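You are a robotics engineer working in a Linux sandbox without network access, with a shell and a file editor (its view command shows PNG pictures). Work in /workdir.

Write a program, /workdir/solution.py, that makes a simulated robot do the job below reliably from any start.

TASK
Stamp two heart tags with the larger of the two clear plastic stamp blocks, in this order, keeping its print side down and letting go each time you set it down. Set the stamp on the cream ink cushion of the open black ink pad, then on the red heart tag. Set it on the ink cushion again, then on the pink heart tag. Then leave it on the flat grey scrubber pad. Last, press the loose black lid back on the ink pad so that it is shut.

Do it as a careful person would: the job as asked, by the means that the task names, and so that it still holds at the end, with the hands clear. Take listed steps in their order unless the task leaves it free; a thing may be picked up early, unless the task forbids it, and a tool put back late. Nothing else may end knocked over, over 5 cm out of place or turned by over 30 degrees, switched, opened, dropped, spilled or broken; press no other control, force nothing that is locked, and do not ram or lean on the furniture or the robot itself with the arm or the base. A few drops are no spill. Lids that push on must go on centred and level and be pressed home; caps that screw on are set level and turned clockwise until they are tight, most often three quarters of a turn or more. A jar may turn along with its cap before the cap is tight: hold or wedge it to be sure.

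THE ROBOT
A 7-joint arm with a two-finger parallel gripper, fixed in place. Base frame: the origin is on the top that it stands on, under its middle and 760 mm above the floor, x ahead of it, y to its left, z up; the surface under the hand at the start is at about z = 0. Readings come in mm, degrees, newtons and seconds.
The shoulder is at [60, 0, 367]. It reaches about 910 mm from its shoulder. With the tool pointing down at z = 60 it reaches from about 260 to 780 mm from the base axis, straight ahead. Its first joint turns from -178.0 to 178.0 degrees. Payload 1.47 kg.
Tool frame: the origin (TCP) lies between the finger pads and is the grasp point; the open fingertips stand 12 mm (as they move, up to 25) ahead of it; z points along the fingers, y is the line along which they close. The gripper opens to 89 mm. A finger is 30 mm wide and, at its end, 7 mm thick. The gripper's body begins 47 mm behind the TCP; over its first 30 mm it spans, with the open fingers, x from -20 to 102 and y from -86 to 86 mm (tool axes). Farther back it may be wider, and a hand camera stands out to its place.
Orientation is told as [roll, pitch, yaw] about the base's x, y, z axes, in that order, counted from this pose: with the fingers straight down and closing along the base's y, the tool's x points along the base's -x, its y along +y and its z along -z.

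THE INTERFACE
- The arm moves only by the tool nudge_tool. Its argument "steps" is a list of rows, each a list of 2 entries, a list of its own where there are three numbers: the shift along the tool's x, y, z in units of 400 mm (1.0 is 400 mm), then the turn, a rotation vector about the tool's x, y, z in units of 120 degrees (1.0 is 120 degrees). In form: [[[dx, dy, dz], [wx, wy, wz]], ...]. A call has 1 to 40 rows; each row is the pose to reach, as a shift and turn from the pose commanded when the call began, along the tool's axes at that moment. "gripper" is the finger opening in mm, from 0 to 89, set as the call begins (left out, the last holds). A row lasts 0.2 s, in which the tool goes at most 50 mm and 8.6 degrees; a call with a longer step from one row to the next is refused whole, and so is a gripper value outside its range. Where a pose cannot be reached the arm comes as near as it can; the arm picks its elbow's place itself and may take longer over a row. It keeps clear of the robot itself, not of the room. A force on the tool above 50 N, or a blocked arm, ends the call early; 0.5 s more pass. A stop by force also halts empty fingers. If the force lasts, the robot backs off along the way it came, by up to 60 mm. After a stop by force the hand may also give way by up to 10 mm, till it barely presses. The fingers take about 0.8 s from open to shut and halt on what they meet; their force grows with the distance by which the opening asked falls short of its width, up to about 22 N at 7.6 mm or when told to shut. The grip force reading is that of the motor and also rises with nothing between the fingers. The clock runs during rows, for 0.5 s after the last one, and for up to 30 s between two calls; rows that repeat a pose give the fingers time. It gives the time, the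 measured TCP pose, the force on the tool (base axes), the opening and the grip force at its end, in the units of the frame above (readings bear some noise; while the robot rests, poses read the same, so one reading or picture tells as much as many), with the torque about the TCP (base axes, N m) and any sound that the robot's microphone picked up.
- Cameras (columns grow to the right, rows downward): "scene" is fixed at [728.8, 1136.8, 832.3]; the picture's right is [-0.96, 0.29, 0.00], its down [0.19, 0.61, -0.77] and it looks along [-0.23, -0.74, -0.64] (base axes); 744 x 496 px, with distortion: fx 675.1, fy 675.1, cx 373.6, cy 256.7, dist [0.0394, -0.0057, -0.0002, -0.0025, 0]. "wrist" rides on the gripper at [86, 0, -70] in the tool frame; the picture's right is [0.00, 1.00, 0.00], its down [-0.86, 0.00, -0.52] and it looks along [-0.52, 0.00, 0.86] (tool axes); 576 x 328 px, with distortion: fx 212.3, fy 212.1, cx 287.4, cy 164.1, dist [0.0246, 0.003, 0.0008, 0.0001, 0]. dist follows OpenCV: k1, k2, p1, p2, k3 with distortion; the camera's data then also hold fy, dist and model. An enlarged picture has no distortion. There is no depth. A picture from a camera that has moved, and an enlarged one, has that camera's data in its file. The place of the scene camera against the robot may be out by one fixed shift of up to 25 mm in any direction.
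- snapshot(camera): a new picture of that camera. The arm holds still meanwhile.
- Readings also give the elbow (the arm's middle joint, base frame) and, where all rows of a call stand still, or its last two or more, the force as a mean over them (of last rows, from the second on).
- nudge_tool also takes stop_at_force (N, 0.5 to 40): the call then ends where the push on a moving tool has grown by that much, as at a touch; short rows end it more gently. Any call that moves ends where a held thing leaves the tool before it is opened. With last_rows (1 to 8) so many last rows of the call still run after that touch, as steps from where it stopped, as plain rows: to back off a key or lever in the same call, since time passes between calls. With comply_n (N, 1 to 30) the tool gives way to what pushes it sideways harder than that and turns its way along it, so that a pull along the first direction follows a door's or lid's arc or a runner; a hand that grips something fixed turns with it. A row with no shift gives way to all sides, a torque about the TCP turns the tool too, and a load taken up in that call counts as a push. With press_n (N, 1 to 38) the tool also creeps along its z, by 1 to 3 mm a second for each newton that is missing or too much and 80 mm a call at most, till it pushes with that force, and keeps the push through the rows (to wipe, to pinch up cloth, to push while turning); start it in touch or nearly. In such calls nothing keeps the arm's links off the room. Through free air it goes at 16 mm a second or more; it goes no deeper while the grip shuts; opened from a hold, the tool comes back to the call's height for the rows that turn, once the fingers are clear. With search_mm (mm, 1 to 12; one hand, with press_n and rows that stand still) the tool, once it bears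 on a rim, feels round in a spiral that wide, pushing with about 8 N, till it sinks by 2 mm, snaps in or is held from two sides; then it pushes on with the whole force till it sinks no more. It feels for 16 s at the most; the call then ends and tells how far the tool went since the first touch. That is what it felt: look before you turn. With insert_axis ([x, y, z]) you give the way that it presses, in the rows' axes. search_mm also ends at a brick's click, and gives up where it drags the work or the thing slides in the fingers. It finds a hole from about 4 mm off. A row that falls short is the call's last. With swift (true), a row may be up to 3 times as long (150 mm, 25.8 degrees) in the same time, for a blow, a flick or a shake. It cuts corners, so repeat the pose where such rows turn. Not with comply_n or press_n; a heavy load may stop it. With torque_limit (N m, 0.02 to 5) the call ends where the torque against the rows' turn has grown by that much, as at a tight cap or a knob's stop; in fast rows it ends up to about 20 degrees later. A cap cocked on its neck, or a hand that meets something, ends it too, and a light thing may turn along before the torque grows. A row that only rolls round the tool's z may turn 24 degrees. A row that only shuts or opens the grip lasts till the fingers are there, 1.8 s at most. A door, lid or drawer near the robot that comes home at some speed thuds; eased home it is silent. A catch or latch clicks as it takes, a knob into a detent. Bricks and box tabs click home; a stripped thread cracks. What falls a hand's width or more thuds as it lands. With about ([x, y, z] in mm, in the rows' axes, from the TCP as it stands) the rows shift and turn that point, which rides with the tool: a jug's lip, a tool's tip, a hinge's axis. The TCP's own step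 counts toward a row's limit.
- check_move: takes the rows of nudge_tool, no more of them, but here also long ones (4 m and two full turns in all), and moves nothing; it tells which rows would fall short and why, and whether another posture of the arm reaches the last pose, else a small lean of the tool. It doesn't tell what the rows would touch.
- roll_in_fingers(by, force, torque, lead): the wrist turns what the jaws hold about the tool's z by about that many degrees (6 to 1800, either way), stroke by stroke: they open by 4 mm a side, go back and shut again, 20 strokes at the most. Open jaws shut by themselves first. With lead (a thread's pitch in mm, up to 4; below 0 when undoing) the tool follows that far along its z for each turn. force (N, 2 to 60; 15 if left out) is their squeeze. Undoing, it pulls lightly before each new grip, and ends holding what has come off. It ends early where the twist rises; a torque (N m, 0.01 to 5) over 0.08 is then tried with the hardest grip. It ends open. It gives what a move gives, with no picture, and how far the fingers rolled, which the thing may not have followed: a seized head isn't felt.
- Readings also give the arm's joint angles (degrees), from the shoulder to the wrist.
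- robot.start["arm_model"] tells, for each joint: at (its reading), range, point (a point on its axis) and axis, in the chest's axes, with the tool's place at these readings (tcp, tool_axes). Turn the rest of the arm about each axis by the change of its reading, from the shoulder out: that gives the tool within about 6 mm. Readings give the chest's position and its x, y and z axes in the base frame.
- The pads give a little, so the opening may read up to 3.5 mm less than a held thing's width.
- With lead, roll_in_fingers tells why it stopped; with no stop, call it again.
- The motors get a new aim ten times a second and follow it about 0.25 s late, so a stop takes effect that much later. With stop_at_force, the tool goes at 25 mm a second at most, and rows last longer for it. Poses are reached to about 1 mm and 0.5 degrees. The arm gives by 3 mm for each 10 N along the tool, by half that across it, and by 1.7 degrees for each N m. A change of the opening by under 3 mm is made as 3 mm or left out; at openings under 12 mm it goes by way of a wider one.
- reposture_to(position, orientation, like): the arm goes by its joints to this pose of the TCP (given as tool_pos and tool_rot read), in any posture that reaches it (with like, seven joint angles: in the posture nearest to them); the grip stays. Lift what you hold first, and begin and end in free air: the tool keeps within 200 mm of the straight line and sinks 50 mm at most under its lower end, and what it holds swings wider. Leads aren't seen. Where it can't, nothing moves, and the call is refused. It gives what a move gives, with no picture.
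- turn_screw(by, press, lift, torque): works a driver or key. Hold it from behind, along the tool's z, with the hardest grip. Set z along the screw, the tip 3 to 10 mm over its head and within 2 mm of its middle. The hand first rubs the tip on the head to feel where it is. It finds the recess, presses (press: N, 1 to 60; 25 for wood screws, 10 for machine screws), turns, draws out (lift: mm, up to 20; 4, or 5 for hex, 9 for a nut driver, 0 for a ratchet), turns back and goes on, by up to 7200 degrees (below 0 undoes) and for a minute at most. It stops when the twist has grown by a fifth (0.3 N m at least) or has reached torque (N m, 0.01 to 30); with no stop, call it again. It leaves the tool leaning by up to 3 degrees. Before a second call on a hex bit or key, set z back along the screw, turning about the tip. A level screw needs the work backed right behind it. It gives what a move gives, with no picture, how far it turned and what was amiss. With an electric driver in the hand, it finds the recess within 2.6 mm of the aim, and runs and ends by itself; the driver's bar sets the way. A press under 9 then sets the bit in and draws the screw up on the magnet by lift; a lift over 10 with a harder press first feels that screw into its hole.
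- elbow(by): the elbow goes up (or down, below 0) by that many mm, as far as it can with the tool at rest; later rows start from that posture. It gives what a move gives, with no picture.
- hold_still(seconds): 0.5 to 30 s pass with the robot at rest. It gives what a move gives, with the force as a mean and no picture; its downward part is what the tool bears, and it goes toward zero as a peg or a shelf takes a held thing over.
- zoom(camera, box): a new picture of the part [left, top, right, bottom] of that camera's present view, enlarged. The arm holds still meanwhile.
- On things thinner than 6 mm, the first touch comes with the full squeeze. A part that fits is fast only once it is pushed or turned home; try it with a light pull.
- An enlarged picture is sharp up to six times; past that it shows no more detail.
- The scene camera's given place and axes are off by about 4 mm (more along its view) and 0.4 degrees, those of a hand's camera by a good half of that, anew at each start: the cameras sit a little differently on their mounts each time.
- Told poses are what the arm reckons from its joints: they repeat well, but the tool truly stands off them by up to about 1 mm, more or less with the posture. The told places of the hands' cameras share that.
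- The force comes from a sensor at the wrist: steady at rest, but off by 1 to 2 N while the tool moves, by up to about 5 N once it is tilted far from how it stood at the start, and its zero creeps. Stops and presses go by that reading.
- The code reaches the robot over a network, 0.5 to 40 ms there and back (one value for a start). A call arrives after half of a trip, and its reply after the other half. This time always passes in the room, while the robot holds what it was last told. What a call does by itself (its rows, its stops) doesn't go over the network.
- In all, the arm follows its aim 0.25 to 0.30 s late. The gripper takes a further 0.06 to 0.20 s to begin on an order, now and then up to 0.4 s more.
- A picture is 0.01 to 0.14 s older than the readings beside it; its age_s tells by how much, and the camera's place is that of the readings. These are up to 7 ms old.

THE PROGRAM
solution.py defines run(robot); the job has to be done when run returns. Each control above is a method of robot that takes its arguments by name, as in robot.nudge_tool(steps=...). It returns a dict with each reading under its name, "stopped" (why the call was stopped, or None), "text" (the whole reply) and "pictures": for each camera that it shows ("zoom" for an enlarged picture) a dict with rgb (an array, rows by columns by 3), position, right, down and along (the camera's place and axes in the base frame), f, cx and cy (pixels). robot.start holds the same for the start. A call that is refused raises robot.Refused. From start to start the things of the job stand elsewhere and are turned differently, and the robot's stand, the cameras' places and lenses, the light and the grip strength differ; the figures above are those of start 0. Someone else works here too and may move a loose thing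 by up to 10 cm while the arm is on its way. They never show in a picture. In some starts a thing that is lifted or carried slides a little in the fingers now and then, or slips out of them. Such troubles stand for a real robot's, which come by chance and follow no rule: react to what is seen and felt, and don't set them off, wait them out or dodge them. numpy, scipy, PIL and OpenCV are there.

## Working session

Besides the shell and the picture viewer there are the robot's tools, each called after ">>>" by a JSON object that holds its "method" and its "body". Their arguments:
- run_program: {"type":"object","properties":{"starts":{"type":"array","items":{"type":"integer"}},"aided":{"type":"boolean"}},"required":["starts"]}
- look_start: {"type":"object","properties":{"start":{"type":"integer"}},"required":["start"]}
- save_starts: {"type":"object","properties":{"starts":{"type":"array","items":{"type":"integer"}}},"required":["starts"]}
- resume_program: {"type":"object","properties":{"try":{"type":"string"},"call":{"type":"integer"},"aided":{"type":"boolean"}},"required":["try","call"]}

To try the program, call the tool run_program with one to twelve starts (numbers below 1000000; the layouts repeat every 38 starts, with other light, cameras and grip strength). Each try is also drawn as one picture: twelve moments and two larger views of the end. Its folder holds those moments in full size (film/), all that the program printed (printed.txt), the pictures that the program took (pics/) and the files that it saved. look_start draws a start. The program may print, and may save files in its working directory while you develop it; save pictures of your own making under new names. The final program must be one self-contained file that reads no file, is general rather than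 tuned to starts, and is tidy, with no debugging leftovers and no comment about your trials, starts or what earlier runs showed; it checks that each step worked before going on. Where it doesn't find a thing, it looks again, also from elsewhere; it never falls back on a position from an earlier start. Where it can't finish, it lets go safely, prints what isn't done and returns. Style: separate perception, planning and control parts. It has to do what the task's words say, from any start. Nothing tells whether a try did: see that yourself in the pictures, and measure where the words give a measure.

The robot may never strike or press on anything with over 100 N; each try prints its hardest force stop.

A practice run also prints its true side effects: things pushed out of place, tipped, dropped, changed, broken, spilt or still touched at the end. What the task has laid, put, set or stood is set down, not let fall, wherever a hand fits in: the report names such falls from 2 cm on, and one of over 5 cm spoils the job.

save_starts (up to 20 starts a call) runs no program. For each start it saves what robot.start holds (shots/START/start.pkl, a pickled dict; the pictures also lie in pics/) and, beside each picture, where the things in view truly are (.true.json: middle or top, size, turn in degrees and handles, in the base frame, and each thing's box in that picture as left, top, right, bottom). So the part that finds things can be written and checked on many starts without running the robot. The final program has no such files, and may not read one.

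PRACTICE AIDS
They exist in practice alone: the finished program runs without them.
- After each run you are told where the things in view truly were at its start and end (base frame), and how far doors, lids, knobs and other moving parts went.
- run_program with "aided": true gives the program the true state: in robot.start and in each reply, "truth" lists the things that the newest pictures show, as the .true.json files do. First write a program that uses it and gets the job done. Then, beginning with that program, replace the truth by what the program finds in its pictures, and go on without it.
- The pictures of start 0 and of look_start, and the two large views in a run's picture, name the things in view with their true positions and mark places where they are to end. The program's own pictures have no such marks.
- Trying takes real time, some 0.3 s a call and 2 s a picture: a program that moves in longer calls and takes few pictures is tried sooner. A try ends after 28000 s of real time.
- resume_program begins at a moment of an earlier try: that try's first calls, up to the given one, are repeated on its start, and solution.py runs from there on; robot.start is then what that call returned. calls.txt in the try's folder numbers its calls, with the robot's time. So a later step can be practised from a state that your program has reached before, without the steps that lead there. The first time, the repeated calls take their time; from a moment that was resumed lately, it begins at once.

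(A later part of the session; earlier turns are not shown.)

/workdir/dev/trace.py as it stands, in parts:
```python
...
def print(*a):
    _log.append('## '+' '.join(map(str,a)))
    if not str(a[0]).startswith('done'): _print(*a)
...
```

>>> {"method": "run_program", "body": {"starts": [2015,2016,2017,2018,2019,2020,2021,2022,2023,2024,2025,2026]}}

```text
start 2015: the program ran to its end; ended at 181 s after 148 calls; force stops 0; side effects: none; picture: runs/030_start2015/film.png
truly, at the start (base frame, mm): large clear stamp middle [403.0, 112.0, 10.0], turned -131.0 degrees; watermark ink pad middle [445.0, 442.0, 7.0], turned 56.0 degrees; heart tag middle [607.0, -33.0, 3.0], turned -114.0 degrees; heart tag middle [467.0, 183.0, 3.0], turned -135.0 degrees; stamp scrubber middle [323.0, 326.0, 7.0], turned -60.0 degrees; heat tool middle [433.0, -79.0, 32.0], turned -35.0 degrees; heat tool switch middle [425.0, -39.0, 32.0], turned to -0.0 degrees (shut 0.0, open -22.0); wire stand middle [487.0, -117.0, 13.0], turned to -0.0 degrees (shut 0.0, open 62.0); cross-lock tweezers middle [401.0, -175.0, 10.0], turned -51.0 degrees; right powder box latch middle [606.0, 79.0, 51.0], turned to -0.0 degrees (shut 0.0, open 100.0); tweezer arm middle [383.0, -167.0, 8.0], turned to -0.0 degrees (shut 0.0, open 4.0); craft mat middle [566.0, 0.0, 2.0], turned -135.0 degrees; heart tag middle [658.0, -164.0, 3.0], turned -126.0 degrees; powder box lid middle [635.0, 167.0, 55.0], turned -108.0 degrees; gift tag middle [537.0, -276.0, 3.0], turned -143.0 degrees; gift tag middle [488.0, -304.0, 3.0], turned -129.0 degrees
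truly, at the end (base frame, mm): large clear stamp middle [325.0, 327.0, 21.0], turned -98.0 degrees; watermark ink pad middle [445.0, 443.0, 7.0], turned 56.0 degrees; heart tag middle [607.0, -33.0, 3.0], turned -114.0 degrees; heart tag middle [467.0, 183.0, 3.0], turned -135.0 degrees; stamp scrubber middle [323.0, 326.0, 7.0], turned -60.0 degrees; ink pad lid middle [445.0, 443.0, 12.0], turned -124.0 degrees; anti-static powder brush middle [679.0, 491.0, 15.0], turned -135.0 degrees; left powder box latch middle [664.0, 255.0, 51.0], turned to -0.0 degrees (shut 0.0, open 100.0); powder box lid middle [635.0, 167.0, 55.0], turned -108.0 degrees; embossing powder box middle [635.0, 167.0, 29.0], turned -108.0 degrees; teaspoon middle [735.0, 311.0, 7.0], turned -43.0 degrees; powder tray middle [802.0, 357.0, 10.0], turned -49.0 degrees; right powder box latch middle [606.0, 79.0, 51.0], turned to -0.0 degrees (shut 0.0, open 100.0)
truly, parts that move: heat tool switch turns from 0 (shut) to -22 (open) degrees: -0 at the start, -0 to -0 on the way, -0 at the end; wire stand turns from 0 (shut) to 62 (open) degrees: -0 at the start, -0 to -0 on the way, -0 at the end; right powder box latch turns from 0 (shut) to 100 (open) degrees: -0 at the start, -0 to -0 on the way, -0 at the end; tweezer arm turns from 0 (shut) to 4 (open) degrees: -0 at the start, -0 to -0 on the way, -0 at the end; left powder box latch turns from 0 (shut) to 100 (open) degrees: -0 at the start, -0 to -0 on the way, -0 at the end
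done: find the things
done: set the stamp on the ink cushion
done: set the stamp on the red heart tag
done: set the stamp on the ink cushion
done: set the stamp on the pink heart tag
done: set the stamp on the scrubber pad
done: shut the ink pad

start 2016: the program ran to its end; ended at 187 s after 141 calls; force stops 0; side effects: none; picture: runs/030_start2016/film.png
truly, at the start (base frame, mm): large clear stamp middle [581.0, 107.0, 10.0], turned -58.0 degrees; watermark ink pad middle [467.0, 508.0, 7.0], turned -117.0 degrees; heart tag middle [678.0, 38.0, 3.0], turned -114.0 degrees; heart tag middle [538.0, 254.0, 3.0], turned -135.0 degrees; stamp scrubber middle [339.0, 364.0, 7.0], turned 62.0 degrees; ink pad lid middle [290.0, 177.0, 6.0], turned -135.0 degrees
truly, at the end (base frame, mm): large clear stamp middle [339.0, 366.0, 21.0], turned -21.0 degrees; watermark ink pad middle [466.0, 508.0, 7.0], turned -117.0 degrees; heart tag middle [678.0, 38.0, 3.0], turned -114.0 degrees; heart tag middle [537.0, 254.0, 3.0], turned -135.0 degrees; stamp scrubber middle [339.0, 364.0, 7.0], turned 62.0 degrees; ink pad lid middle [466.0, 508.0, 12.0], turned -117.0 degrees; left powder box latch middle [735.0, 326.0, 51.0], turned to -0.0 degrees (shut 0.0, open 100.0); powder box lid middle [706.0, 238.0, 55.0], turned -108.0 degrees; embossing powder box middle [706.0, 238.0, 29.0], turned -108.0 degrees; teaspoon middle [806.0, 382.0, 7.0], turned -43.0 degrees; right powder box latch middle [676.0, 150.0, 51.0], turned to -0.0 degrees (shut 0.0, open 100.0); powder tray middle [873.0, 428.0, 10.0], turned -49.0 degrees
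truly, parts that move: heat tool switch turns from 0 (shut) to -22 (open) degrees: -0 at the start, -0 to -0 on the way, -0 at the end; wire stand turns from 0 (shut) to 62 (open) degrees: -0 at the start, -0 to -0 on the way, -0 at the end; right powder box latch turns from 0 (shut) to 100 (open) degrees: -0 at the start, -0 to -0 on the way, -0 at the end; tweezer arm turns from 0 (shut) to 4 (open) degrees: -0 at the start, -0 to -0 on the way, -0 at the end; left powder box latch turns from 0 (shut) to 100 (open) degrees: -0 at the start, -0 to -0 on the way, -0 at the end
done: find the things
  attempt 1: the large clear stamp has been moved
done: set the stamp on the ink cushion
done: set the stamp on the red heart tag
done: set the stamp on the ink cushion
done: set the stamp on the pink heart tag
done: set the stamp on the scrubber pad
done: shut the ink pad

start 2017: the program ran to its end; ended at 179 s after 129 calls; force stops 0; side effects: none; picture: runs/030_start2017/film.png
truly, at the start (base frame, mm): large clear stamp middle [631.0, 84.0, 10.0], turned -126.0 degrees; watermark ink pad middle [588.0, 478.0, 7.0], turned 42.0 degrees; heart tag middle [678.0, 38.0, 3.0], turned -114.0 degrees; heart tag middle [538.0, 254.0, 3.0], turned -135.0 degrees; stamp scrubber middle [401.0, 342.0, 7.0], turned 75.0 degrees; ink pad lid middle [290.0, 177.0, 6.0], turned -135.0 degrees; powder box lid middle [706.0, 238.0, 55.0], turned -108.0 degrees; heat tool switch middle [496.0, 32.0, 32.0], turned to -0.0 degrees (shut 0.0, open -22.0); right powder box latch middle [676.0, 150.0, 51.0], turned to -0.0 degrees (shut 0.0, open 100.0); left powder box latch middle [735.0, 326.0, 51.0], turned to -0.0 degrees (shut 0.0, open 100.0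); embossing powder box middle [706.0, 238.0, 29.0], turned -108.0 degrees; heat tool middle [504.0, -8.0, 32.0], turned -35.0 degrees; craft mat middle [636.0, 71.0, 2.0], turned -135.0 degrees
truly, at the end (base frame, mm): large clear stamp middle [403.0, 343.0, 21.0], turned -99.0 degrees; watermark ink pad middle [589.0, 479.0, 7.0], turned 42.0 degrees; heart tag middle [678.0, 38.0, 3.0], turned -114.0 degrees; heart tag middle [538.0, 253.0, 3.0], turned -135.0 degrees; stamp scrubber middle [401.0, 342.0, 7.0], turned 75.0 degrees; ink pad lid middle [589.0, 479.0, 12.0], turned -138.0 degrees; left powder box latch middle [735.0, 326.0, 51.0], turned to -0.0 degrees (shut 0.0, open 100.0); powder box lid middle [706.0, 238.0, 55.0], turned -108.0 degrees; teaspoon middle [806.0, 382.0, 7.0], turned -43.0 degrees; embossing powder box middle [706.0, 238.0, 29.0], turned -108.0 degrees; powder tray middle [873.0, 428.0, 10.0], turned -49.0 degrees; right powder box latch middle [676.0, 150.0, 51.0], turned to -0.0 degrees (shut 0.0, open 100.0); craft mat middle [636.0, 71.0, 2.0], turned -135.0 degrees
truly, parts that move: heat tool switch turns from 0 (shut) to -22 (open) degrees: -0 at the start, -0 to -0 on the way, -0 at the end; right powder box latch turns from 0 (shut) to 100 (open) degrees: -0 at the start, -0 to -0 on the way, -0 at the end; left powder box latch turns from 0 (shut) to 100 (open) degrees: -0 at the start, -0 to -0 on the way, -0 at the end; wire stand turns from 0 (shut) to 62 (open) degrees: -0 at the start, -0 to -0 on the way, -0 at the end; tweezer arm turns from 0 (shut) to 4 (open) degrees: -0 at the start, -0 to -0 on the way, -0 at the end
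done: find the things
done: set the stamp on the ink cushion
done: set the stamp on the red heart tag
done: set the stamp on the ink cushion
done: set the stamp on the pink heart tag
done: set the stamp on the scrubber pad
done: shut the ink pad

start 2018: the program ran to its end; ended at 179 s after 131 calls; force stops 0; side effects: none; picture: runs/030_start2018/film.png
truly, at the start (base frame, mm): large clear stamp middle [526.0, 156.0, 10.0], turned 167.0 degrees; watermark ink pad middle [503.0, 483.0, 7.0], turned -8.0 degrees; heart tag middle [678.0, 38.0, 3.0], turned -114.0 degrees; heart tag middle [538.0, 254.0, 3.0], turned -135.0 degrees; stamp scrubber middle [405.0, 332.0, 7.0], turned 87.0 degrees; heat tool middle [504.0, -8.0, 32.0], turned -35.0 degrees; wire stand middle [557.0, -46.0, 13.0], turned to -0.0 degrees (shut 0.0, open 62.0); cross-lock tweezers middle [471.0, -104.0, 10.0], turned -51.0 degrees; tweezer arm middle [454.0, -96.0, 8.0], turned to -0.0 degrees (shut 0.0, open 4.0); heat tool switch middle [496.0, 32.0, 32.0], turned to -0.0 degrees (shut 0.0, open -22.0); gift tag middle [608.0, -205.0, 3.0], turned -143.0 degrees; gift tag middle [559.0, -233.0, 3.0], turned -129.0 degrees; heat tool cord middle [364.0, -227.0, 8.0]; heart tag middle [729.0, -93.0, 3.0], turned -126.0 degrees; craft mat middle [636.0, 71.0, 2.0], turned -135.0 degrees; joy stamp middle [693.0, -269.0, 12.0], turned -130.0 degrees
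truly, at the end (base frame, mm): large clear stamp middle [407.0, 334.0, 21.0], turned -168.0 degrees; watermark ink pad middle [504.0, 484.0, 7.0], turned -7.0 degrees; heart tag middle [678.0, 38.0, 3.0], turned -114.0 degrees; heart tag middle [537.0, 254.0, 3.0], turned -135.0 degrees; stamp scrubber middle [405.0, 332.0, 7.0], turned 87.0 degrees; ink pad lid middle [504.0, 484.0, 12.0], turned 173.0 degrees; anti-static powder brush middle [750.0, 562.0, 15.0], turned -135.0 degrees; brush cap middle [773.0, 513.0, 11.0], turned -136.0 degrees; powder box lid middle [706.0, 238.0, 55.0], turned -108.0 degrees; embossing powder box middle [706.0, 238.0, 29.0], turned -108.0 degrees; teaspoon middle [806.0, 382.0, 7.0], turned -43.0 degrees; right powder box latch middle [676.0, 150.0, 51.0], turned to -0.0 degrees (shut 0.0, open 100.0); powder tray middle [873.0, 428.0, 10.0], turned -49.0 degrees
truly, parts that move: wire stand turns from 0 (shut) to 62 (open) degrees: -0 at the start, -0 to -0 on the way, -0 at the end; tweezer arm turns from 0 (shut) to 4 (open) degrees: -0 at the start, -0 to -0 on the way, -0 at the end; heat tool switch turns from 0 (shut) to -22 (open) degrees: -0 at the start, -0 to -0 on the way, -0 at the end; right powder box latch turns from 0 (shut) to 100 (open) degrees: -0 at the start, -0 to -0 on the way, -0 at the end; left powder box latch turns from 0 (shut) to 100 (open) degrees: -0 at the start, -0 to -0 on the way, -0 at the end
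done: find the things
done: set the stamp on the ink cushion
done: set the stamp on the red heart tag
done: set the stamp on the ink cushion
done: set the stamp on the pink heart tag
done: set the stamp on the scrubber pad
done: shut the ink pad

start 2019: the program ran to its end; ended at 195 s after 141 calls; force stops 0; side effects: none; picture: runs/030_start2019/film.png
truly, at the start (base frame, mm): large clear stamp middle [524.0, 103.0, 10.0], turned 44.0 degrees; watermark ink pad middle [609.0, 468.0, 7.0], turned -11.0 degrees; heart tag middle [643.0, 2.0, 3.0], turned -114.0 degrees; heart tag middle [502.0, 218.0, 3.0], turned -135.0 degrees; stamp scrubber middle [286.0, 362.0, 7.0], turned 92.0 degrees; ink pad lid middle [255.0, 141.0, 6.0], turned -135.0 degrees; powder box lid middle [670.0, 203.0, 55.0], turned -108.0 degrees; left powder box latch middle [699.0, 291.0, 51.0], turned to -0.0 degrees (shut 0.0, open 100.0)
truly, at the end (base frame, mm): large clear stamp middle [288.0, 363.0, 21.0], turned -10.0 degrees; watermark ink pad middle [609.0, 468.0, 7.0], turned -11.0 degrees; heart tag middle [643.0, 2.0, 3.0], turned -114.0 degrees; heart tag middle [502.0, 218.0, 3.0], turned -135.0 degrees; stamp scrubber middle [286.0, 362.0, 7.0], turned 92.0 degrees; ink pad lid middle [609.0, 468.0, 12.0], turned -11.0 degrees; anti-static powder brush middle [715.0, 527.0, 15.0], turned -135.0 degrees; brush cap middle [737.0, 477.0, 11.0], turned -136.0 degrees; left powder box latch middle [699.0, 291.0, 51.0], turned to -0.0 degrees (shut 0.0, open 100.0); teaspoon middle [771.0, 347.0, 7.0], turned -43.0 degrees; powder tray middle [838.0, 393.0, 10.0], turned -49.0 degrees; powder box lid middle [670.0, 203.0, 55.0], turned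 -108.0 degrees; embossing powder box middle [670.0, 203.0, 29.0], turned -108.0 degrees; right powder box latch middle [641.0, 115.0, 51.0], turned to -0.0 degrees (shut 0.0, open 100.0); scrap paper middle [951.0, 492.0, 0.0], its own corners [[931.0, 580.0, 0.0], [861.0, 502.0, 0.0], [971.0, 403.0, 0.0], [1041.0, 481.0, 0.0]], 100% lying open; piece of twine middle [925.0, 656.0, 1.0]
truly, parts that move: left powder box latch turns from 0 (shut) to 100 (open) degrees: -0 at the start, -0 to -0 on the way, -0 at the end; heat tool switch turns from 0 (shut) to -22 (open) degrees: -0 at the start, -0 to -0 on the way, -0 at the end; right powder box latch turns from 0 (shut) to 100 (open) degrees: -0 at the start, -0 to -0 on the way, -0 at the end; wire stand turns from 0 (shut) to 62 (open) degrees: -0 at the start, -0 to -0 on the way, -0 at the end; tweezer arm turns from 0 (shut) to 4 (open) degrees: -0 at the start, -0 to -0 on the way, -0 at the end
done: find the things
  attempt 1: the large clear stamp has been moved
done: set the stamp on the ink cushion
done: set the stamp on the red heart tag
done: set the stamp on the ink cushion
done: set the stamp on the pink heart tag
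done: set the stamp on the scrubber pad
done: shut the ink pad

start 2020: the program ran to its end; ended at 178 s after 144 calls; force stops 0; side effects: none; picture: runs/030_start2020/film.png
truly, at the start (base frame, mm): large clear stamp middle [525.0, 180.0, 10.0], turned 36.0 degrees; watermark ink pad middle [559.0, 445.0, 7.0], turned 94.0 degrees; heart tag middle [678.0, 38.0, 3.0], turned -114.0 degrees; heart tag middle [538.0, 254.0, 3.0], turned -135.0 degrees; stamp scrubber middle [238.0, 299.0, 7.0], turned 71.0 degrees; ink pad lid middle [290.0, 177.0, 6.0], turned -135.0 degrees; heat tool switch middle [496.0, 32.0, 32.0], turned to -0.0 degrees (shut 0.0, open -22.0); heat tool middle [504.0, -8.0, 32.0], turned -35.0 degrees; powder box lid middle [706.0, 238.0, 55.0], turned -108.0 degrees; right powder box latch middle [676.0, 150.0, 51.0], turned to -0.0 degrees (shut 0.0, open 100.0)
truly, at the end (base frame, mm): large clear stamp middle [240.0, 301.0, 21.0], turned 74.0 degrees; watermark ink pad middle [559.0, 447.0, 7.0], turned 94.0 degrees; heart tag middle [678.0, 38.0, 3.0], turned -114.0 degrees; heart tag middle [538.0, 254.0, 3.0], turned -135.0 degrees; stamp scrubber middle [238.0, 299.0, 7.0], turned 71.0 degrees; ink pad lid middle [559.0, 447.0, 12.0], turned -86.0 degrees; left powder box latch middle [735.0, 326.0, 51.0], turned to -0.0 degrees (shut 0.0, open 100.0); anti-static powder brush middle [750.0, 562.0, 15.0], turned -135.0 degrees; brush cap middle [773.0, 513.0, 11.0], turned -136.0 degrees; powder box lid middle [706.0, 238.0, 55.0], turned -108.0 degrees; embossing powder box middle [706.0, 238.0, 29.0], turned -108.0 degrees; teaspoon middle [806.0, 382.0, 7.0], turned -43.0 degrees;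 right powder box latch middle [676.0, 150.0, 51.0], turned to -0.0 degrees (shut 0.0, open 100.0); powder tray middle [873.0, 428.0, 10.0], turned -49.0 degrees; craft mat middle [636.0, 71.0, 2.0], turned -135.0 degrees; heat tool switch middle [496.0, 32.0, 32.0], turned to -0.0 degrees (shut 0.0, open -22.0)
truly, parts that move: heat tool switch turns from 0 (shut) to -22 (open) degrees: -0 at the start, -0 to -0 on the way, -0 at the end; right powder box latch turns from 0 (shut) to 100 (open) degrees: -0 at the start, -0 to -0 on the way, -0 at the end; wire stand turns from 0 (shut) to 62 (open) degrees: -0 at the start, -0 to -0 on the way, -0 at the end; tweezer arm turns from 0 (shut) to 4 (open) degrees: -0 at the start, -0 to -0 on the way, -0 at the end; left powder box latch turns from 0 (shut) to 100 (open) degrees: -0 at the start, -0 to -0 on the way, -0 at the end
done: find the things
done: set the stamp on the ink cushion
done: set the stamp on the red heart tag
done: set the stamp on the ink cushion
done: set the stamp on the pink heart tag
done: set the stamp on the scrubber pad
done: shut the ink pad

start 2021: the program ran to its end; ended at 198 s after 145 calls; force stops 0; side effects: none; picture: runs/030_start2021/film.png
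truly, at the start (base frame, mm): large clear stamp middle [473.0, 115.0, 10.0], turned 154.0 degrees; watermark ink pad middle [433.0, 428.0, 7.0], turned 156.0 degrees; heart tag middle [643.0, 2.0, 3.0], turned -114.0 degrees; heart tag middle [502.0, 218.0, 3.0], turned -135.0 degrees; stamp scrubber middle [250.0, 347.0, 7.0], turned -162.0 degrees; heat tool switch middle [460.0, -3.0, 32.0], turned to -0.0 degrees (shut 0.0, open -22.0); heat tool middle [468.0, -43.0, 32.0], turned -35.0 degrees; right powder box latch middle [641.0, 115.0, 51.0], turned to -0.0 degrees (shut 0.0, open 100.0); craft mat middle [601.0, 35.0, 2.0], turned -135.0 degrees; wire stand middle [522.0, -81.0, 13.0], turned to -0.0 degrees (shut 0.0, open 62.0); powder box lid middle [670.0, 203.0, 55.0], turned -108.0 degrees; cross-lock tweezers middle [436.0, -139.0, 10.0], turned -51.0 degrees; ink pad lid middle [255.0, 141.0, 6.0], turned -135.0 degrees; tweezer arm middle [419.0, -131.0, 8.0], turned to -0.0 degrees (shut 0.0, open 4.0); embossing powder box middle [670.0, 203.0, 29.0], turned -108.0 degrees; left powder box latch middle [699.0, 291.0, 51.0], turned to -0.0 degrees (shut 0.0, open 100.0)
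truly, at the end (base frame, mm): large clear stamp middle [250.0, 350.0, 21.0], turned -173.0 degrees; watermark ink pad middle [433.0, 427.0, 7.0], turned 155.0 degrees; heart tag middle [643.0, 2.0, 3.0], turned -114.0 degrees; heart tag middle [502.0, 218.0, 3.0], turned -135.0 degrees; stamp scrubber middle [250.0, 347.0, 7.0], turned -162.0 degrees; ink pad lid middle [433.0, 427.0, 12.0], turned 156.0 degrees; left powder box latch middle [699.0, 291.0, 51.0], turned to -0.0 degrees (shut 0.0, open 100.0); anti-static powder brush middle [715.0, 527.0, 15.0], turned -135.0 degrees; brush cap middle [737.0, 477.0, 11.0], turned -136.0 degrees; powder box lid middle [670.0, 203.0, 55.0], turned -108.0 degrees; embossing powder box middle [670.0, 203.0, 29.0], turned -108.0 degrees; right powder box latch middle [641.0, 115.0, 51.0], turned to -0.0 degrees (shut 0.0, open 100.0); teaspoon middle [771.0, 347.0, 7.0], turned -43.0 degrees; powder tray middle [838.0, 393.0, 10.0], turned -49.0 degrees; heat tool switch middle [460.0, -3.0, 32.0], turned to -0.0 degrees (shut 0.0, open -22.0); craft mat middle [601.0, 35.0, 2.0], turned -135.0 degrees
truly, parts that move: heat tool switch turns from 0 (shut) to -22 (open) degrees: -0 at the start, -0 to -0 on the way, -0 at the end; right powder box latch turns from 0 (shut) to 100 (open) degrees: -0 at the start, -0 to -0 on the way, -0 at the end; wire stand turns from 0 (shut) to 62 (open) degrees: -0 at the start, -0 to -0 on the way, -0 at the end; tweezer arm turns from 0 (shut) to 4 (open) degrees: -0 at the start, -0 to -0 on the way, -0 at the end; left powder box latch turns from 0 (shut) to 100 (open) degrees: -0 at the start, -0 to -0 on the way, -0 at the end
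done: find the things
done: set the stamp on the ink cushion
  attempt 1: the move was stopped: stopped in row 8: the held thing left the tool; the commanded pose is now the measured one
done: set the stamp on the red heart tag
done: set the stamp on the ink cushion
done: set the stamp on the pink heart tag
done: set the stamp on the scrubber pad
done: shut the ink pad

start 2022: the program ran to its end; ended at 173 s after 122 calls; force stops 0; side effects: none; picture: runs/030_start2022/film.png
truly, at the start (base frame, mm): large clear stamp middle [587.0, 93.0, 10.0], turned -131.0 degrees; watermark ink pad middle [633.0, 475.0, 7.0], turned 90.0 degrees; heart tag middle [678.0, 38.0, 3.0], turned -114.0 degrees; heart tag middle [538.0, 254.0, 3.0], turned -135.0 degrees; stamp scrubber middle [428.0, 451.0, 7.0], turned -25.0 degrees; ink pad lid middle [290.0, 177.0, 6.0], turned -135.0 degrees
truly, at the end (base frame, mm): large clear stamp middle [430.0, 453.0, 21.0], turned -109.0 degrees; watermark ink pad middle [632.0, 475.0, 7.0], turned 90.0 degrees; heart tag middle [538.0, 253.0, 3.0], turned -135.0 degrees; stamp scrubber middle [428.0, 451.0, 7.0], turned -25.0 degrees; ink pad lid middle [632.0, 476.0, 12.0], turned -90.0 degrees; brush cap middle [773.0, 513.0, 11.0], turned -136.0 degrees; anti-static powder brush middle [750.0, 562.0, 15.0], turned -135.0 degrees; left powder box latch middle [735.0, 326.0, 51.0], turned to -0.0 degrees (shut 0.0, open 100.0); teaspoon middle [806.0, 382.0, 7.0], turned -43.0 degrees; powder box lid middle [706.0, 238.0, 55.0], turned -108.0 degrees; embossing powder box middle [706.0, 238.0, 29.0], turned -108.0 degrees; powder tray middle [873.0, 428.0, 10.0], turned -49.0 degrees; scrap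 paper middle [986.0, 527.0, 0.0], its own corners [[966.0, 615.0, 0.0], [896.0, 537.0, 0.0], [1006.0, 438.0, 0.0], [1076.0, 516.0, 0.0]], 100% lying open; piece of twine middle [960.0, 691.0, 1.0]; craft mat middle [636.0, 71.0, 2.0], turned -135.0 degrees; card front middle [1004.0, 297.0, 0.0], turned -131.0 degrees
truly, parts that move: heat tool switch turns from 0 (shut) to -22 (open) degrees: -0 at the start, -0 to -0 on the way, -0 at the end; wire stand turns from 0 (shut) to 62 (open) degrees: -0 at the start, -0 to -0 on the way, -0 at the end; right powder box latch turns from 0 (shut) to 100 (open) degrees: -0 at the start, -0 to -0 on the way, -0 at the end; tweezer arm turns from 0 (shut) to 4 (open) degrees: -0 at the start, -0 to -0 on the way, -0 at the end; left powder box latch turns from 0 (shut) to 100 (open) degrees: -0 at the start, -0 to -0 on the way, -0 at the end
done: find the things
done: set the stamp on the ink cushion
done: set the stamp on the red heart tag
done: set the stamp on the ink cushion
done: set the stamp on the pink heart tag
done: set the stamp on the scrubber pad
done: shut the ink pad

start 2023: the program ran to its end; ended at 183 s after 138 calls; force stops 0; side effects: none; picture: runs/030_start2023/film.png
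truly, at the start (base frame, mm): large clear stamp middle [490.0, 95.0, 10.0], turned -90.0 degrees; watermark ink pad middle [488.0, 492.0, 7.0], turned -28.0 degrees; heart tag middle [643.0, 2.0, 3.0], turned -114.0 degrees; heart tag middle [502.0, 218.0, 3.0], turned -135.0 degrees; stamp scrubber middle [397.0, 352.0, 7.0], turned 168.0 degrees; right powder box latch middle [641.0, 115.0, 51.0], turned to -0.0 degrees (shut 0.0, open 100.0); heat tool switch middle [460.0, -3.0, 32.0], turned to -0.0 degrees (shut 0.0, open -22.0); heat tool middle [468.0, -43.0, 32.0], turned -35.0 degrees; powder box lid middle [670.0, 203.0, 55.0], turned -108.0 degrees; craft mat middle [601.0, 35.0, 2.0], turned -135.0 degrees; embossing powder box middle [670.0, 203.0, 29.0], turned -108.0 degrees; wire stand middle [522.0, -81.0, 13.0], turned to -0.0 degrees (shut 0.0, open 62.0); left powder box latch middle [699.0, 291.0, 51.0], turned to -0.0 degrees (shut 0.0, open 100.0); cross-lock tweezers middle [436.0, -140.0, 10.0], turned -51.0 degrees; tweezer arm middle [419.0, -132.0, 8.0], turned to -0.0 degrees (shut 0.0, open 4.0); ink pad lid middle [255.0, 141.0, 6.0], turned -135.0 degrees
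truly, at the end (base frame, mm): large clear stamp middle [398.0, 353.0, 21.0], turned -59.0 degrees; watermark ink pad middle [489.0, 493.0, 7.0], turned -28.0 degrees; heart tag middle [643.0, 2.0, 3.0], turned -114.0 degrees; heart tag middle [502.0, 218.0, 3.0], turned -135.0 degrees; stamp scrubber middle [397.0, 352.0, 7.0], turned 168.0 degrees; ink pad lid middle [489.0, 493.0, 12.0], turned 153.0 degrees; anti-static powder brush middle [715.0, 526.0, 15.0], turned -135.0 degrees; brush cap middle [737.0, 477.0, 11.0], turned -136.0 degrees; left powder box latch middle [699.0, 291.0, 51.0], turned to -0.0 degrees (shut 0.0, open 100.0); powder box lid middle [670.0, 203.0, 55.0], turned -108.0 degrees; embossing powder box middle [670.0, 203.0, 29.0], turned -108.0 degrees; teaspoon middle [771.0, 346.0, 7.0], turned -43.0 degrees; powder tray middle [838.0, 392.0, 10.0], turned -49.0 degrees; right powder box latch middle [641.0, 115.0, 51.0], turned to -0.0 degrees (shut 0.0, open 100.0)
truly, parts that move: right powder box latch turns from 0 (shut) to 100 (open) degrees: -0 at the start, -0 to -0 on the way, -0 at the end; heat tool switch turns from 0 (shut) to -22 (open) degrees: -0 at the start, -0 to -0 on the way, -0 at the end; wire stand turns from 0 (shut) to 62 (open) degrees: -0 at the start, -0 to -0 on the way, -0 at the end; left powder box latch turns from 0 (shut) to 100 (open) degrees: -0 at the start, -0 to -0 on the way, -0 at the end; tweezer arm turns from 0 (shut) to 4 (open) degrees: -0 at the start, -0 to -0 on the way, -0 at the end
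done: find the things
done: set the stamp on the ink cushion
done: set the stamp on the red heart tag
done: set the stamp on the ink cushion
done: set the stamp on the pink heart tag
done: set the stamp on the scrubber pad
done: shut the ink pad

start 2024: the program ran to its end; ended at 186 s after 138 calls; force stops 0; side effects: none; picture: runs/030_start2024/film.png
truly, at the start (base frame, mm): large clear stamp middle [508.0, 165.0, 10.0], turned 120.0 degrees; watermark ink pad middle [563.0, 495.0, 7.0], turned 25.0 degrees; heart tag middle [678.0, 38.0, 3.0], turned -114.0 degrees; heart tag middle [538.0, 254.0, 3.0], turned -135.0 degrees; stamp scrubber middle [428.0, 306.0, 7.0], turned -140.0 degrees; ink pad lid middle [290.0, 177.0, 6.0], turned -135.0 degrees
truly, at the end (base frame, mm): large clear stamp middle [430.0, 308.0, 21.0], turned 137.0 degrees; watermark ink pad middle [563.0, 496.0, 7.0], turned 25.0 degrees; heart tag middle [678.0, 38.0, 3.0], turned -114.0 degrees; heart tag middle [538.0, 254.0, 3.0], turned -135.0 degrees; stamp scrubber middle [428.0, 306.0, 7.0], turned -140.0 degrees; ink pad lid middle [563.0, 496.0, 12.0], turned -155.0 degrees; anti-static powder brush middle [750.0, 562.0, 15.0], turned -135.0 degrees; brush cap middle [773.0, 513.0, 11.0], turned -136.0 degrees; left powder box latch middle [735.0, 326.0, 51.0], turned to -0.0 degrees (shut 0.0, open 100.0); powder box lid middle [706.0, 238.0, 55.0], turned -108.0 degrees; embossing powder box middle [706.0, 238.0, 29.0], turned -108.0 degrees; teaspoon middle [806.0, 382.0, 7.0], turned -43.0 degrees; powder tray middle [873.0, 428.0, 10.0], turned -49.0 degrees; right powder box latch middle [676.0, 150.0, 51.0], turned to -0.0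 degrees (shut 0.0, open 100.0); scrap paper middle [986.0, 527.0, 0.0], its own corners [[966.0, 615.0, 0.0], [896.0, 537.0, 0.0], [1006.0, 438.0, 0.0], [1076.0, 516.0, 0.0]], 100% lying open
truly, parts that move: heat tool switch turns from 0 (shut) to -22 (open) degrees: -0 at the start, -0 to -0 on the way, -0 at the end; wire stand turns from 0 (shut) to 62 (open) degrees: -0 at the start, -0 to -0 on the way, -0 at the end; right powder box latch turns from 0 (shut) to 100 (open) degrees: -0 at the start, -0 to -0 on the way, -0 at the end; tweezer arm turns from 0 (shut) to 4 (open) degrees: -0 at the start, -0 to -0 on the way, -0 at the end; left powder box latch turns from 0 (shut) to 100 (open) degrees: -0 at the start, -0 to -0 on the way, -0 at the end
done: find the things
done: set the stamp on the ink cushion
done: set the stamp on the red heart tag
done: set the stamp on the ink cushion
done: set the stamp on the pink heart tag
done: set the stamp on the scrubber pad
done: shut the ink pad

start 2025: the program ran to its end; ended at 177 s after 133 calls; force stops 0; side effects: none; picture: runs/030_start2025/film.png
truly, at the start (base frame, mm): large clear stamp middle [500.0, 74.0, 10.0], turned 142.0 degrees; watermark ink pad middle [295.0, 417.0, 7.0], turned -134.0 degrees; heart tag middle [643.0, 2.0, 3.0], turned -114.0 degrees; heart tag middle [502.0, 218.0, 3.0], turned -135.0 degrees; stamp scrubber middle [438.0, 314.0, 7.0], turned 69.0 degrees; powder box lid middle [670.0, 203.0, 55.0], turned -108.0 degrees; left powder box latch middle [699.0, 291.0, 51.0], turned to -0.0 degrees (shut 0.0, open 100.0); right powder box latch middle [641.0, 115.0, 51.0], turned to -0.0 degrees (shut 0.0, open 100.0); embossing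 powder box middle [670.0, 203.0, 29.0], turned -108.0 degrees; ink pad lid middle [255.0, 141.0, 6.0], turned -135.0 degrees; heat tool switch middle [460.0, -3.0, 32.0], turned to -0.0 degrees (shut 0.0, open -22.0); craft mat middle [601.0, 35.0, 2.0], turned -135.0 degrees; heat tool middle [468.0, -43.0, 32.0], turned -35.0 degrees; teaspoon middle [771.0, 347.0, 7.0], turned -43.0 degrees; brush cap middle [737.0, 477.0, 11.0], turned -136.0 degrees; anti-static powder brush middle [715.0, 527.0, 15.0], turned -135.0 degrees
truly, at the end (base frame, mm): large clear stamp middle [441.0, 316.0, 21.0], turned 137.0 degrees; watermark ink pad middle [296.0, 418.0, 7.0], turned -134.0 degrees; heart tag middle [502.0, 218.0, 3.0], turned -135.0 degrees; stamp scrubber middle [438.0, 314.0, 7.0], turned 69.0 degrees; ink pad lid middle [296.0, 418.0, 12.0], turned -134.0 degrees; left powder box latch middle [699.0, 291.0, 51.0], turned to -0.0 degrees (shut 0.0, open 100.0); powder box lid middle [670.0, 203.0, 55.0], turned -108.0 degrees; anti-static powder brush middle [715.0, 527.0, 15.0], turned -135.0 degrees; embossing powder box middle [670.0, 203.0, 29.0], turned -108.0 degrees
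truly, parts that move: left powder box latch turns from 0 (shut) to 100 (open) degrees: -0 at the start, -0 to -0 on the way, -0 at the end; right powder box latch turns from 0 (shut) to 100 (open) degrees: -0 at the start, -0 to -0 on the way, -0 at the end; heat tool switch turns from 0 (shut) to -22 (open) degrees: -0 at the start, -0 to -0 on the way, -0 at the end; wire stand turns from 0 (shut) to 62 (open) degrees: -0 at the start, -0 to -0 on the way, -0 at the end; tweezer arm turns from 0 (shut) to 4 (open) degrees: -0 at the start, -0 to -0 on the way, -0 at the end
done: find the things
done: set the stamp on the ink cushion
done: set the stamp on the red heart tag
done: set the stamp on the ink cushion
done: set the stamp on the pink heart tag
done: set the stamp on the scrubber pad
done: shut the ink pad

start 2026: the program ran to its end; ended at 172 s after 148 calls; force stops 0; side effects: none; picture: runs/030_start2026/film.png
truly, at the start (base frame, mm): large clear stamp middle [510.0, 194.0, 10.0], turned -30.0 degrees; watermark ink pad middle [448.0, 316.0, 7.0], turned -170.0 degrees; heart tag middle [678.0, 38.0, 3.0], turned -114.0 degrees; heart tag middle [538.0, 254.0, 3.0], turned -135.0 degrees; stamp scrubber middle [424.0, 492.0, 7.0], turned -149.0 degrees; heat tool switch middle [496.0, 32.0, 32.0], turned to -0.0 degrees (shut 0.0, open -22.0); heat tool middle [504.0, -8.0, 32.0], turned -35.0 degrees; wire stand middle [557.0, -46.0, 13.0], turned to -0.0 degrees (shut 0.0, open 62.0); right powder box latch middle [676.0, 150.0, 51.0], turned to -0.0 degrees (shut 0.0, open 100.0); craft mat middle [636.0, 71.0, 2.0], turned -135.0 degrees; cross-lock tweezers middle [471.0, -104.0, 10.0], turned -51.0 degrees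; tweezer arm middle [454.0, -96.0, 8.0], turned to -0.0 degrees (shut 0.0, open 4.0); powder box lid middle [706.0, 238.0, 55.0], turned -108.0 degrees; embossing powder box middle [706.0, 238.0, 29.0], turned -108.0 degrees; ink pad lid middle [290.0, 177.0, 6.0], turned -135.0 degrees; heart tag middle [729.0, -93.0, 3.0], turned -126.0 degrees
truly, at the end (base frame, mm): large clear stamp middle [425.0, 494.0, 21.0], turned -28.0 degrees; watermark ink pad middle [448.0, 316.0, 7.0], turned -170.0 degrees; heart tag middle [679.0, 38.0, 3.0], turned -114.0 degrees; heart tag middle [538.0, 254.0, 3.0], turned -135.0 degrees; stamp scrubber middle [424.0, 492.0, 7.0], turned -149.0 degrees; ink pad lid middle [448.0, 316.0, 12.0], turned -169.0 degrees; powder box lid middle [706.0, 238.0, 55.0], turned -108.0 degrees; embossing powder box middle [706.0, 238.0, 29.0], turned -108.0 degrees; right powder box latch middle [676.0, 150.0, 51.0], turned to -0.0 degrees (shut 0.0, open 100.0); left powder box latch middle [735.0, 326.0, 51.0], turned to -0.0 degrees (shut 0.0, open 100.0); heat tool switch middle [496.0, 32.0, 32.0], turned to -0.0 degrees (shut 0.0, open -22.0); craft mat middle [636.0, 71.0, 2.0], turned -135.0 degrees; heat tool middle [504.0, -8.0, 32.0], turned -35.0 degrees; wire stand middle [557.0, -46.0, 13.0], turned to -0.0 degrees (shut 0.0, open 62.0); teaspoon middle [806.0, 382.0, 7.0], turned -43.0 degrees; brush cap middle [773.0, 513.0, 11.0], turned -136.0 degrees
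truly, parts that move: heat tool switch turns from 0 (shut) to -22 (open) degrees: -0 at the start, -0 to -0 on the way, -0 at the end; wire stand turns from 0 (shut) to 62 (open) degrees: -0 at the start, -0 to -0 on the way, -0 at the end; right powder box latch turns from 0 (shut) to 100 (open) degrees: -0 at the start, -0 to -0 on the way, -0 at the end; tweezer arm turns from 0 (shut) to 4 (open) degrees: -0 at the start, -0 to -0 on the way, -0 at the end; left powder box latch turns from 0 (shut) to 100 (open) degrees: -0 at the start, -0 to -0 on the way, -0 at the end
done: find the things
done: set the stamp on the ink cushion
done: set the stamp on the red heart tag
done: set the stamp on the ink cushion
done: set the stamp on the pink heart tag
done: set the stamp on the scrubber pad
done: shut the ink pad
```

```bash
cd /workdir && cat > dev/placed.py <<'E'
import sys,glob,cv2,numpy as np
rows=[]
for r in sorted(glob.glob(f'/workdir/runs/{sys.argv[1]}_*')):
    calls=[l.split() for l in open(r+'/calls.txt') if l[0].isdigit()]
    pics=iter(sorted(f for f in glob.glob(r+'/pics/*.png') if not f.split('/')[-1].startswith('000')))
    kinds=''.join('n' if c[3] not in('zoom','snapshot') else c[3][0] for c in calls)
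    files=[next(pics) if k!='n' else None for k in kinds]
    import re
    at=[m.end()-2 for m in re.finditer('nnnnzz',kinds)]
    tiles=[cv2.resize(cv2.imread(files[i]),(168,96),interpolation=cv2.INTER_AREA) for i in at][:8]
    print(r.split('_')[-1],len(at),end='; ')
    tiles+=[np.zeros((96,168,3),np.uint8)]*(8-len(tiles))
    cv2.putText(tiles[0],r[-4:],(2,12),0,0.45,(0,0,255),1)
    rows.append(np.hstack(tiles))
cv2.imwrite('/tmp/placed.png',np.vstack(rows))
E
python3 dev/placed.py 030
```

```text
start2015 6; start2016 6; start2017 6; start2018 6; start2019 6; start2020 7; start2021 6; start2022 6; start2023 6; start2024 6; start2025 6; start2026 6; 
```

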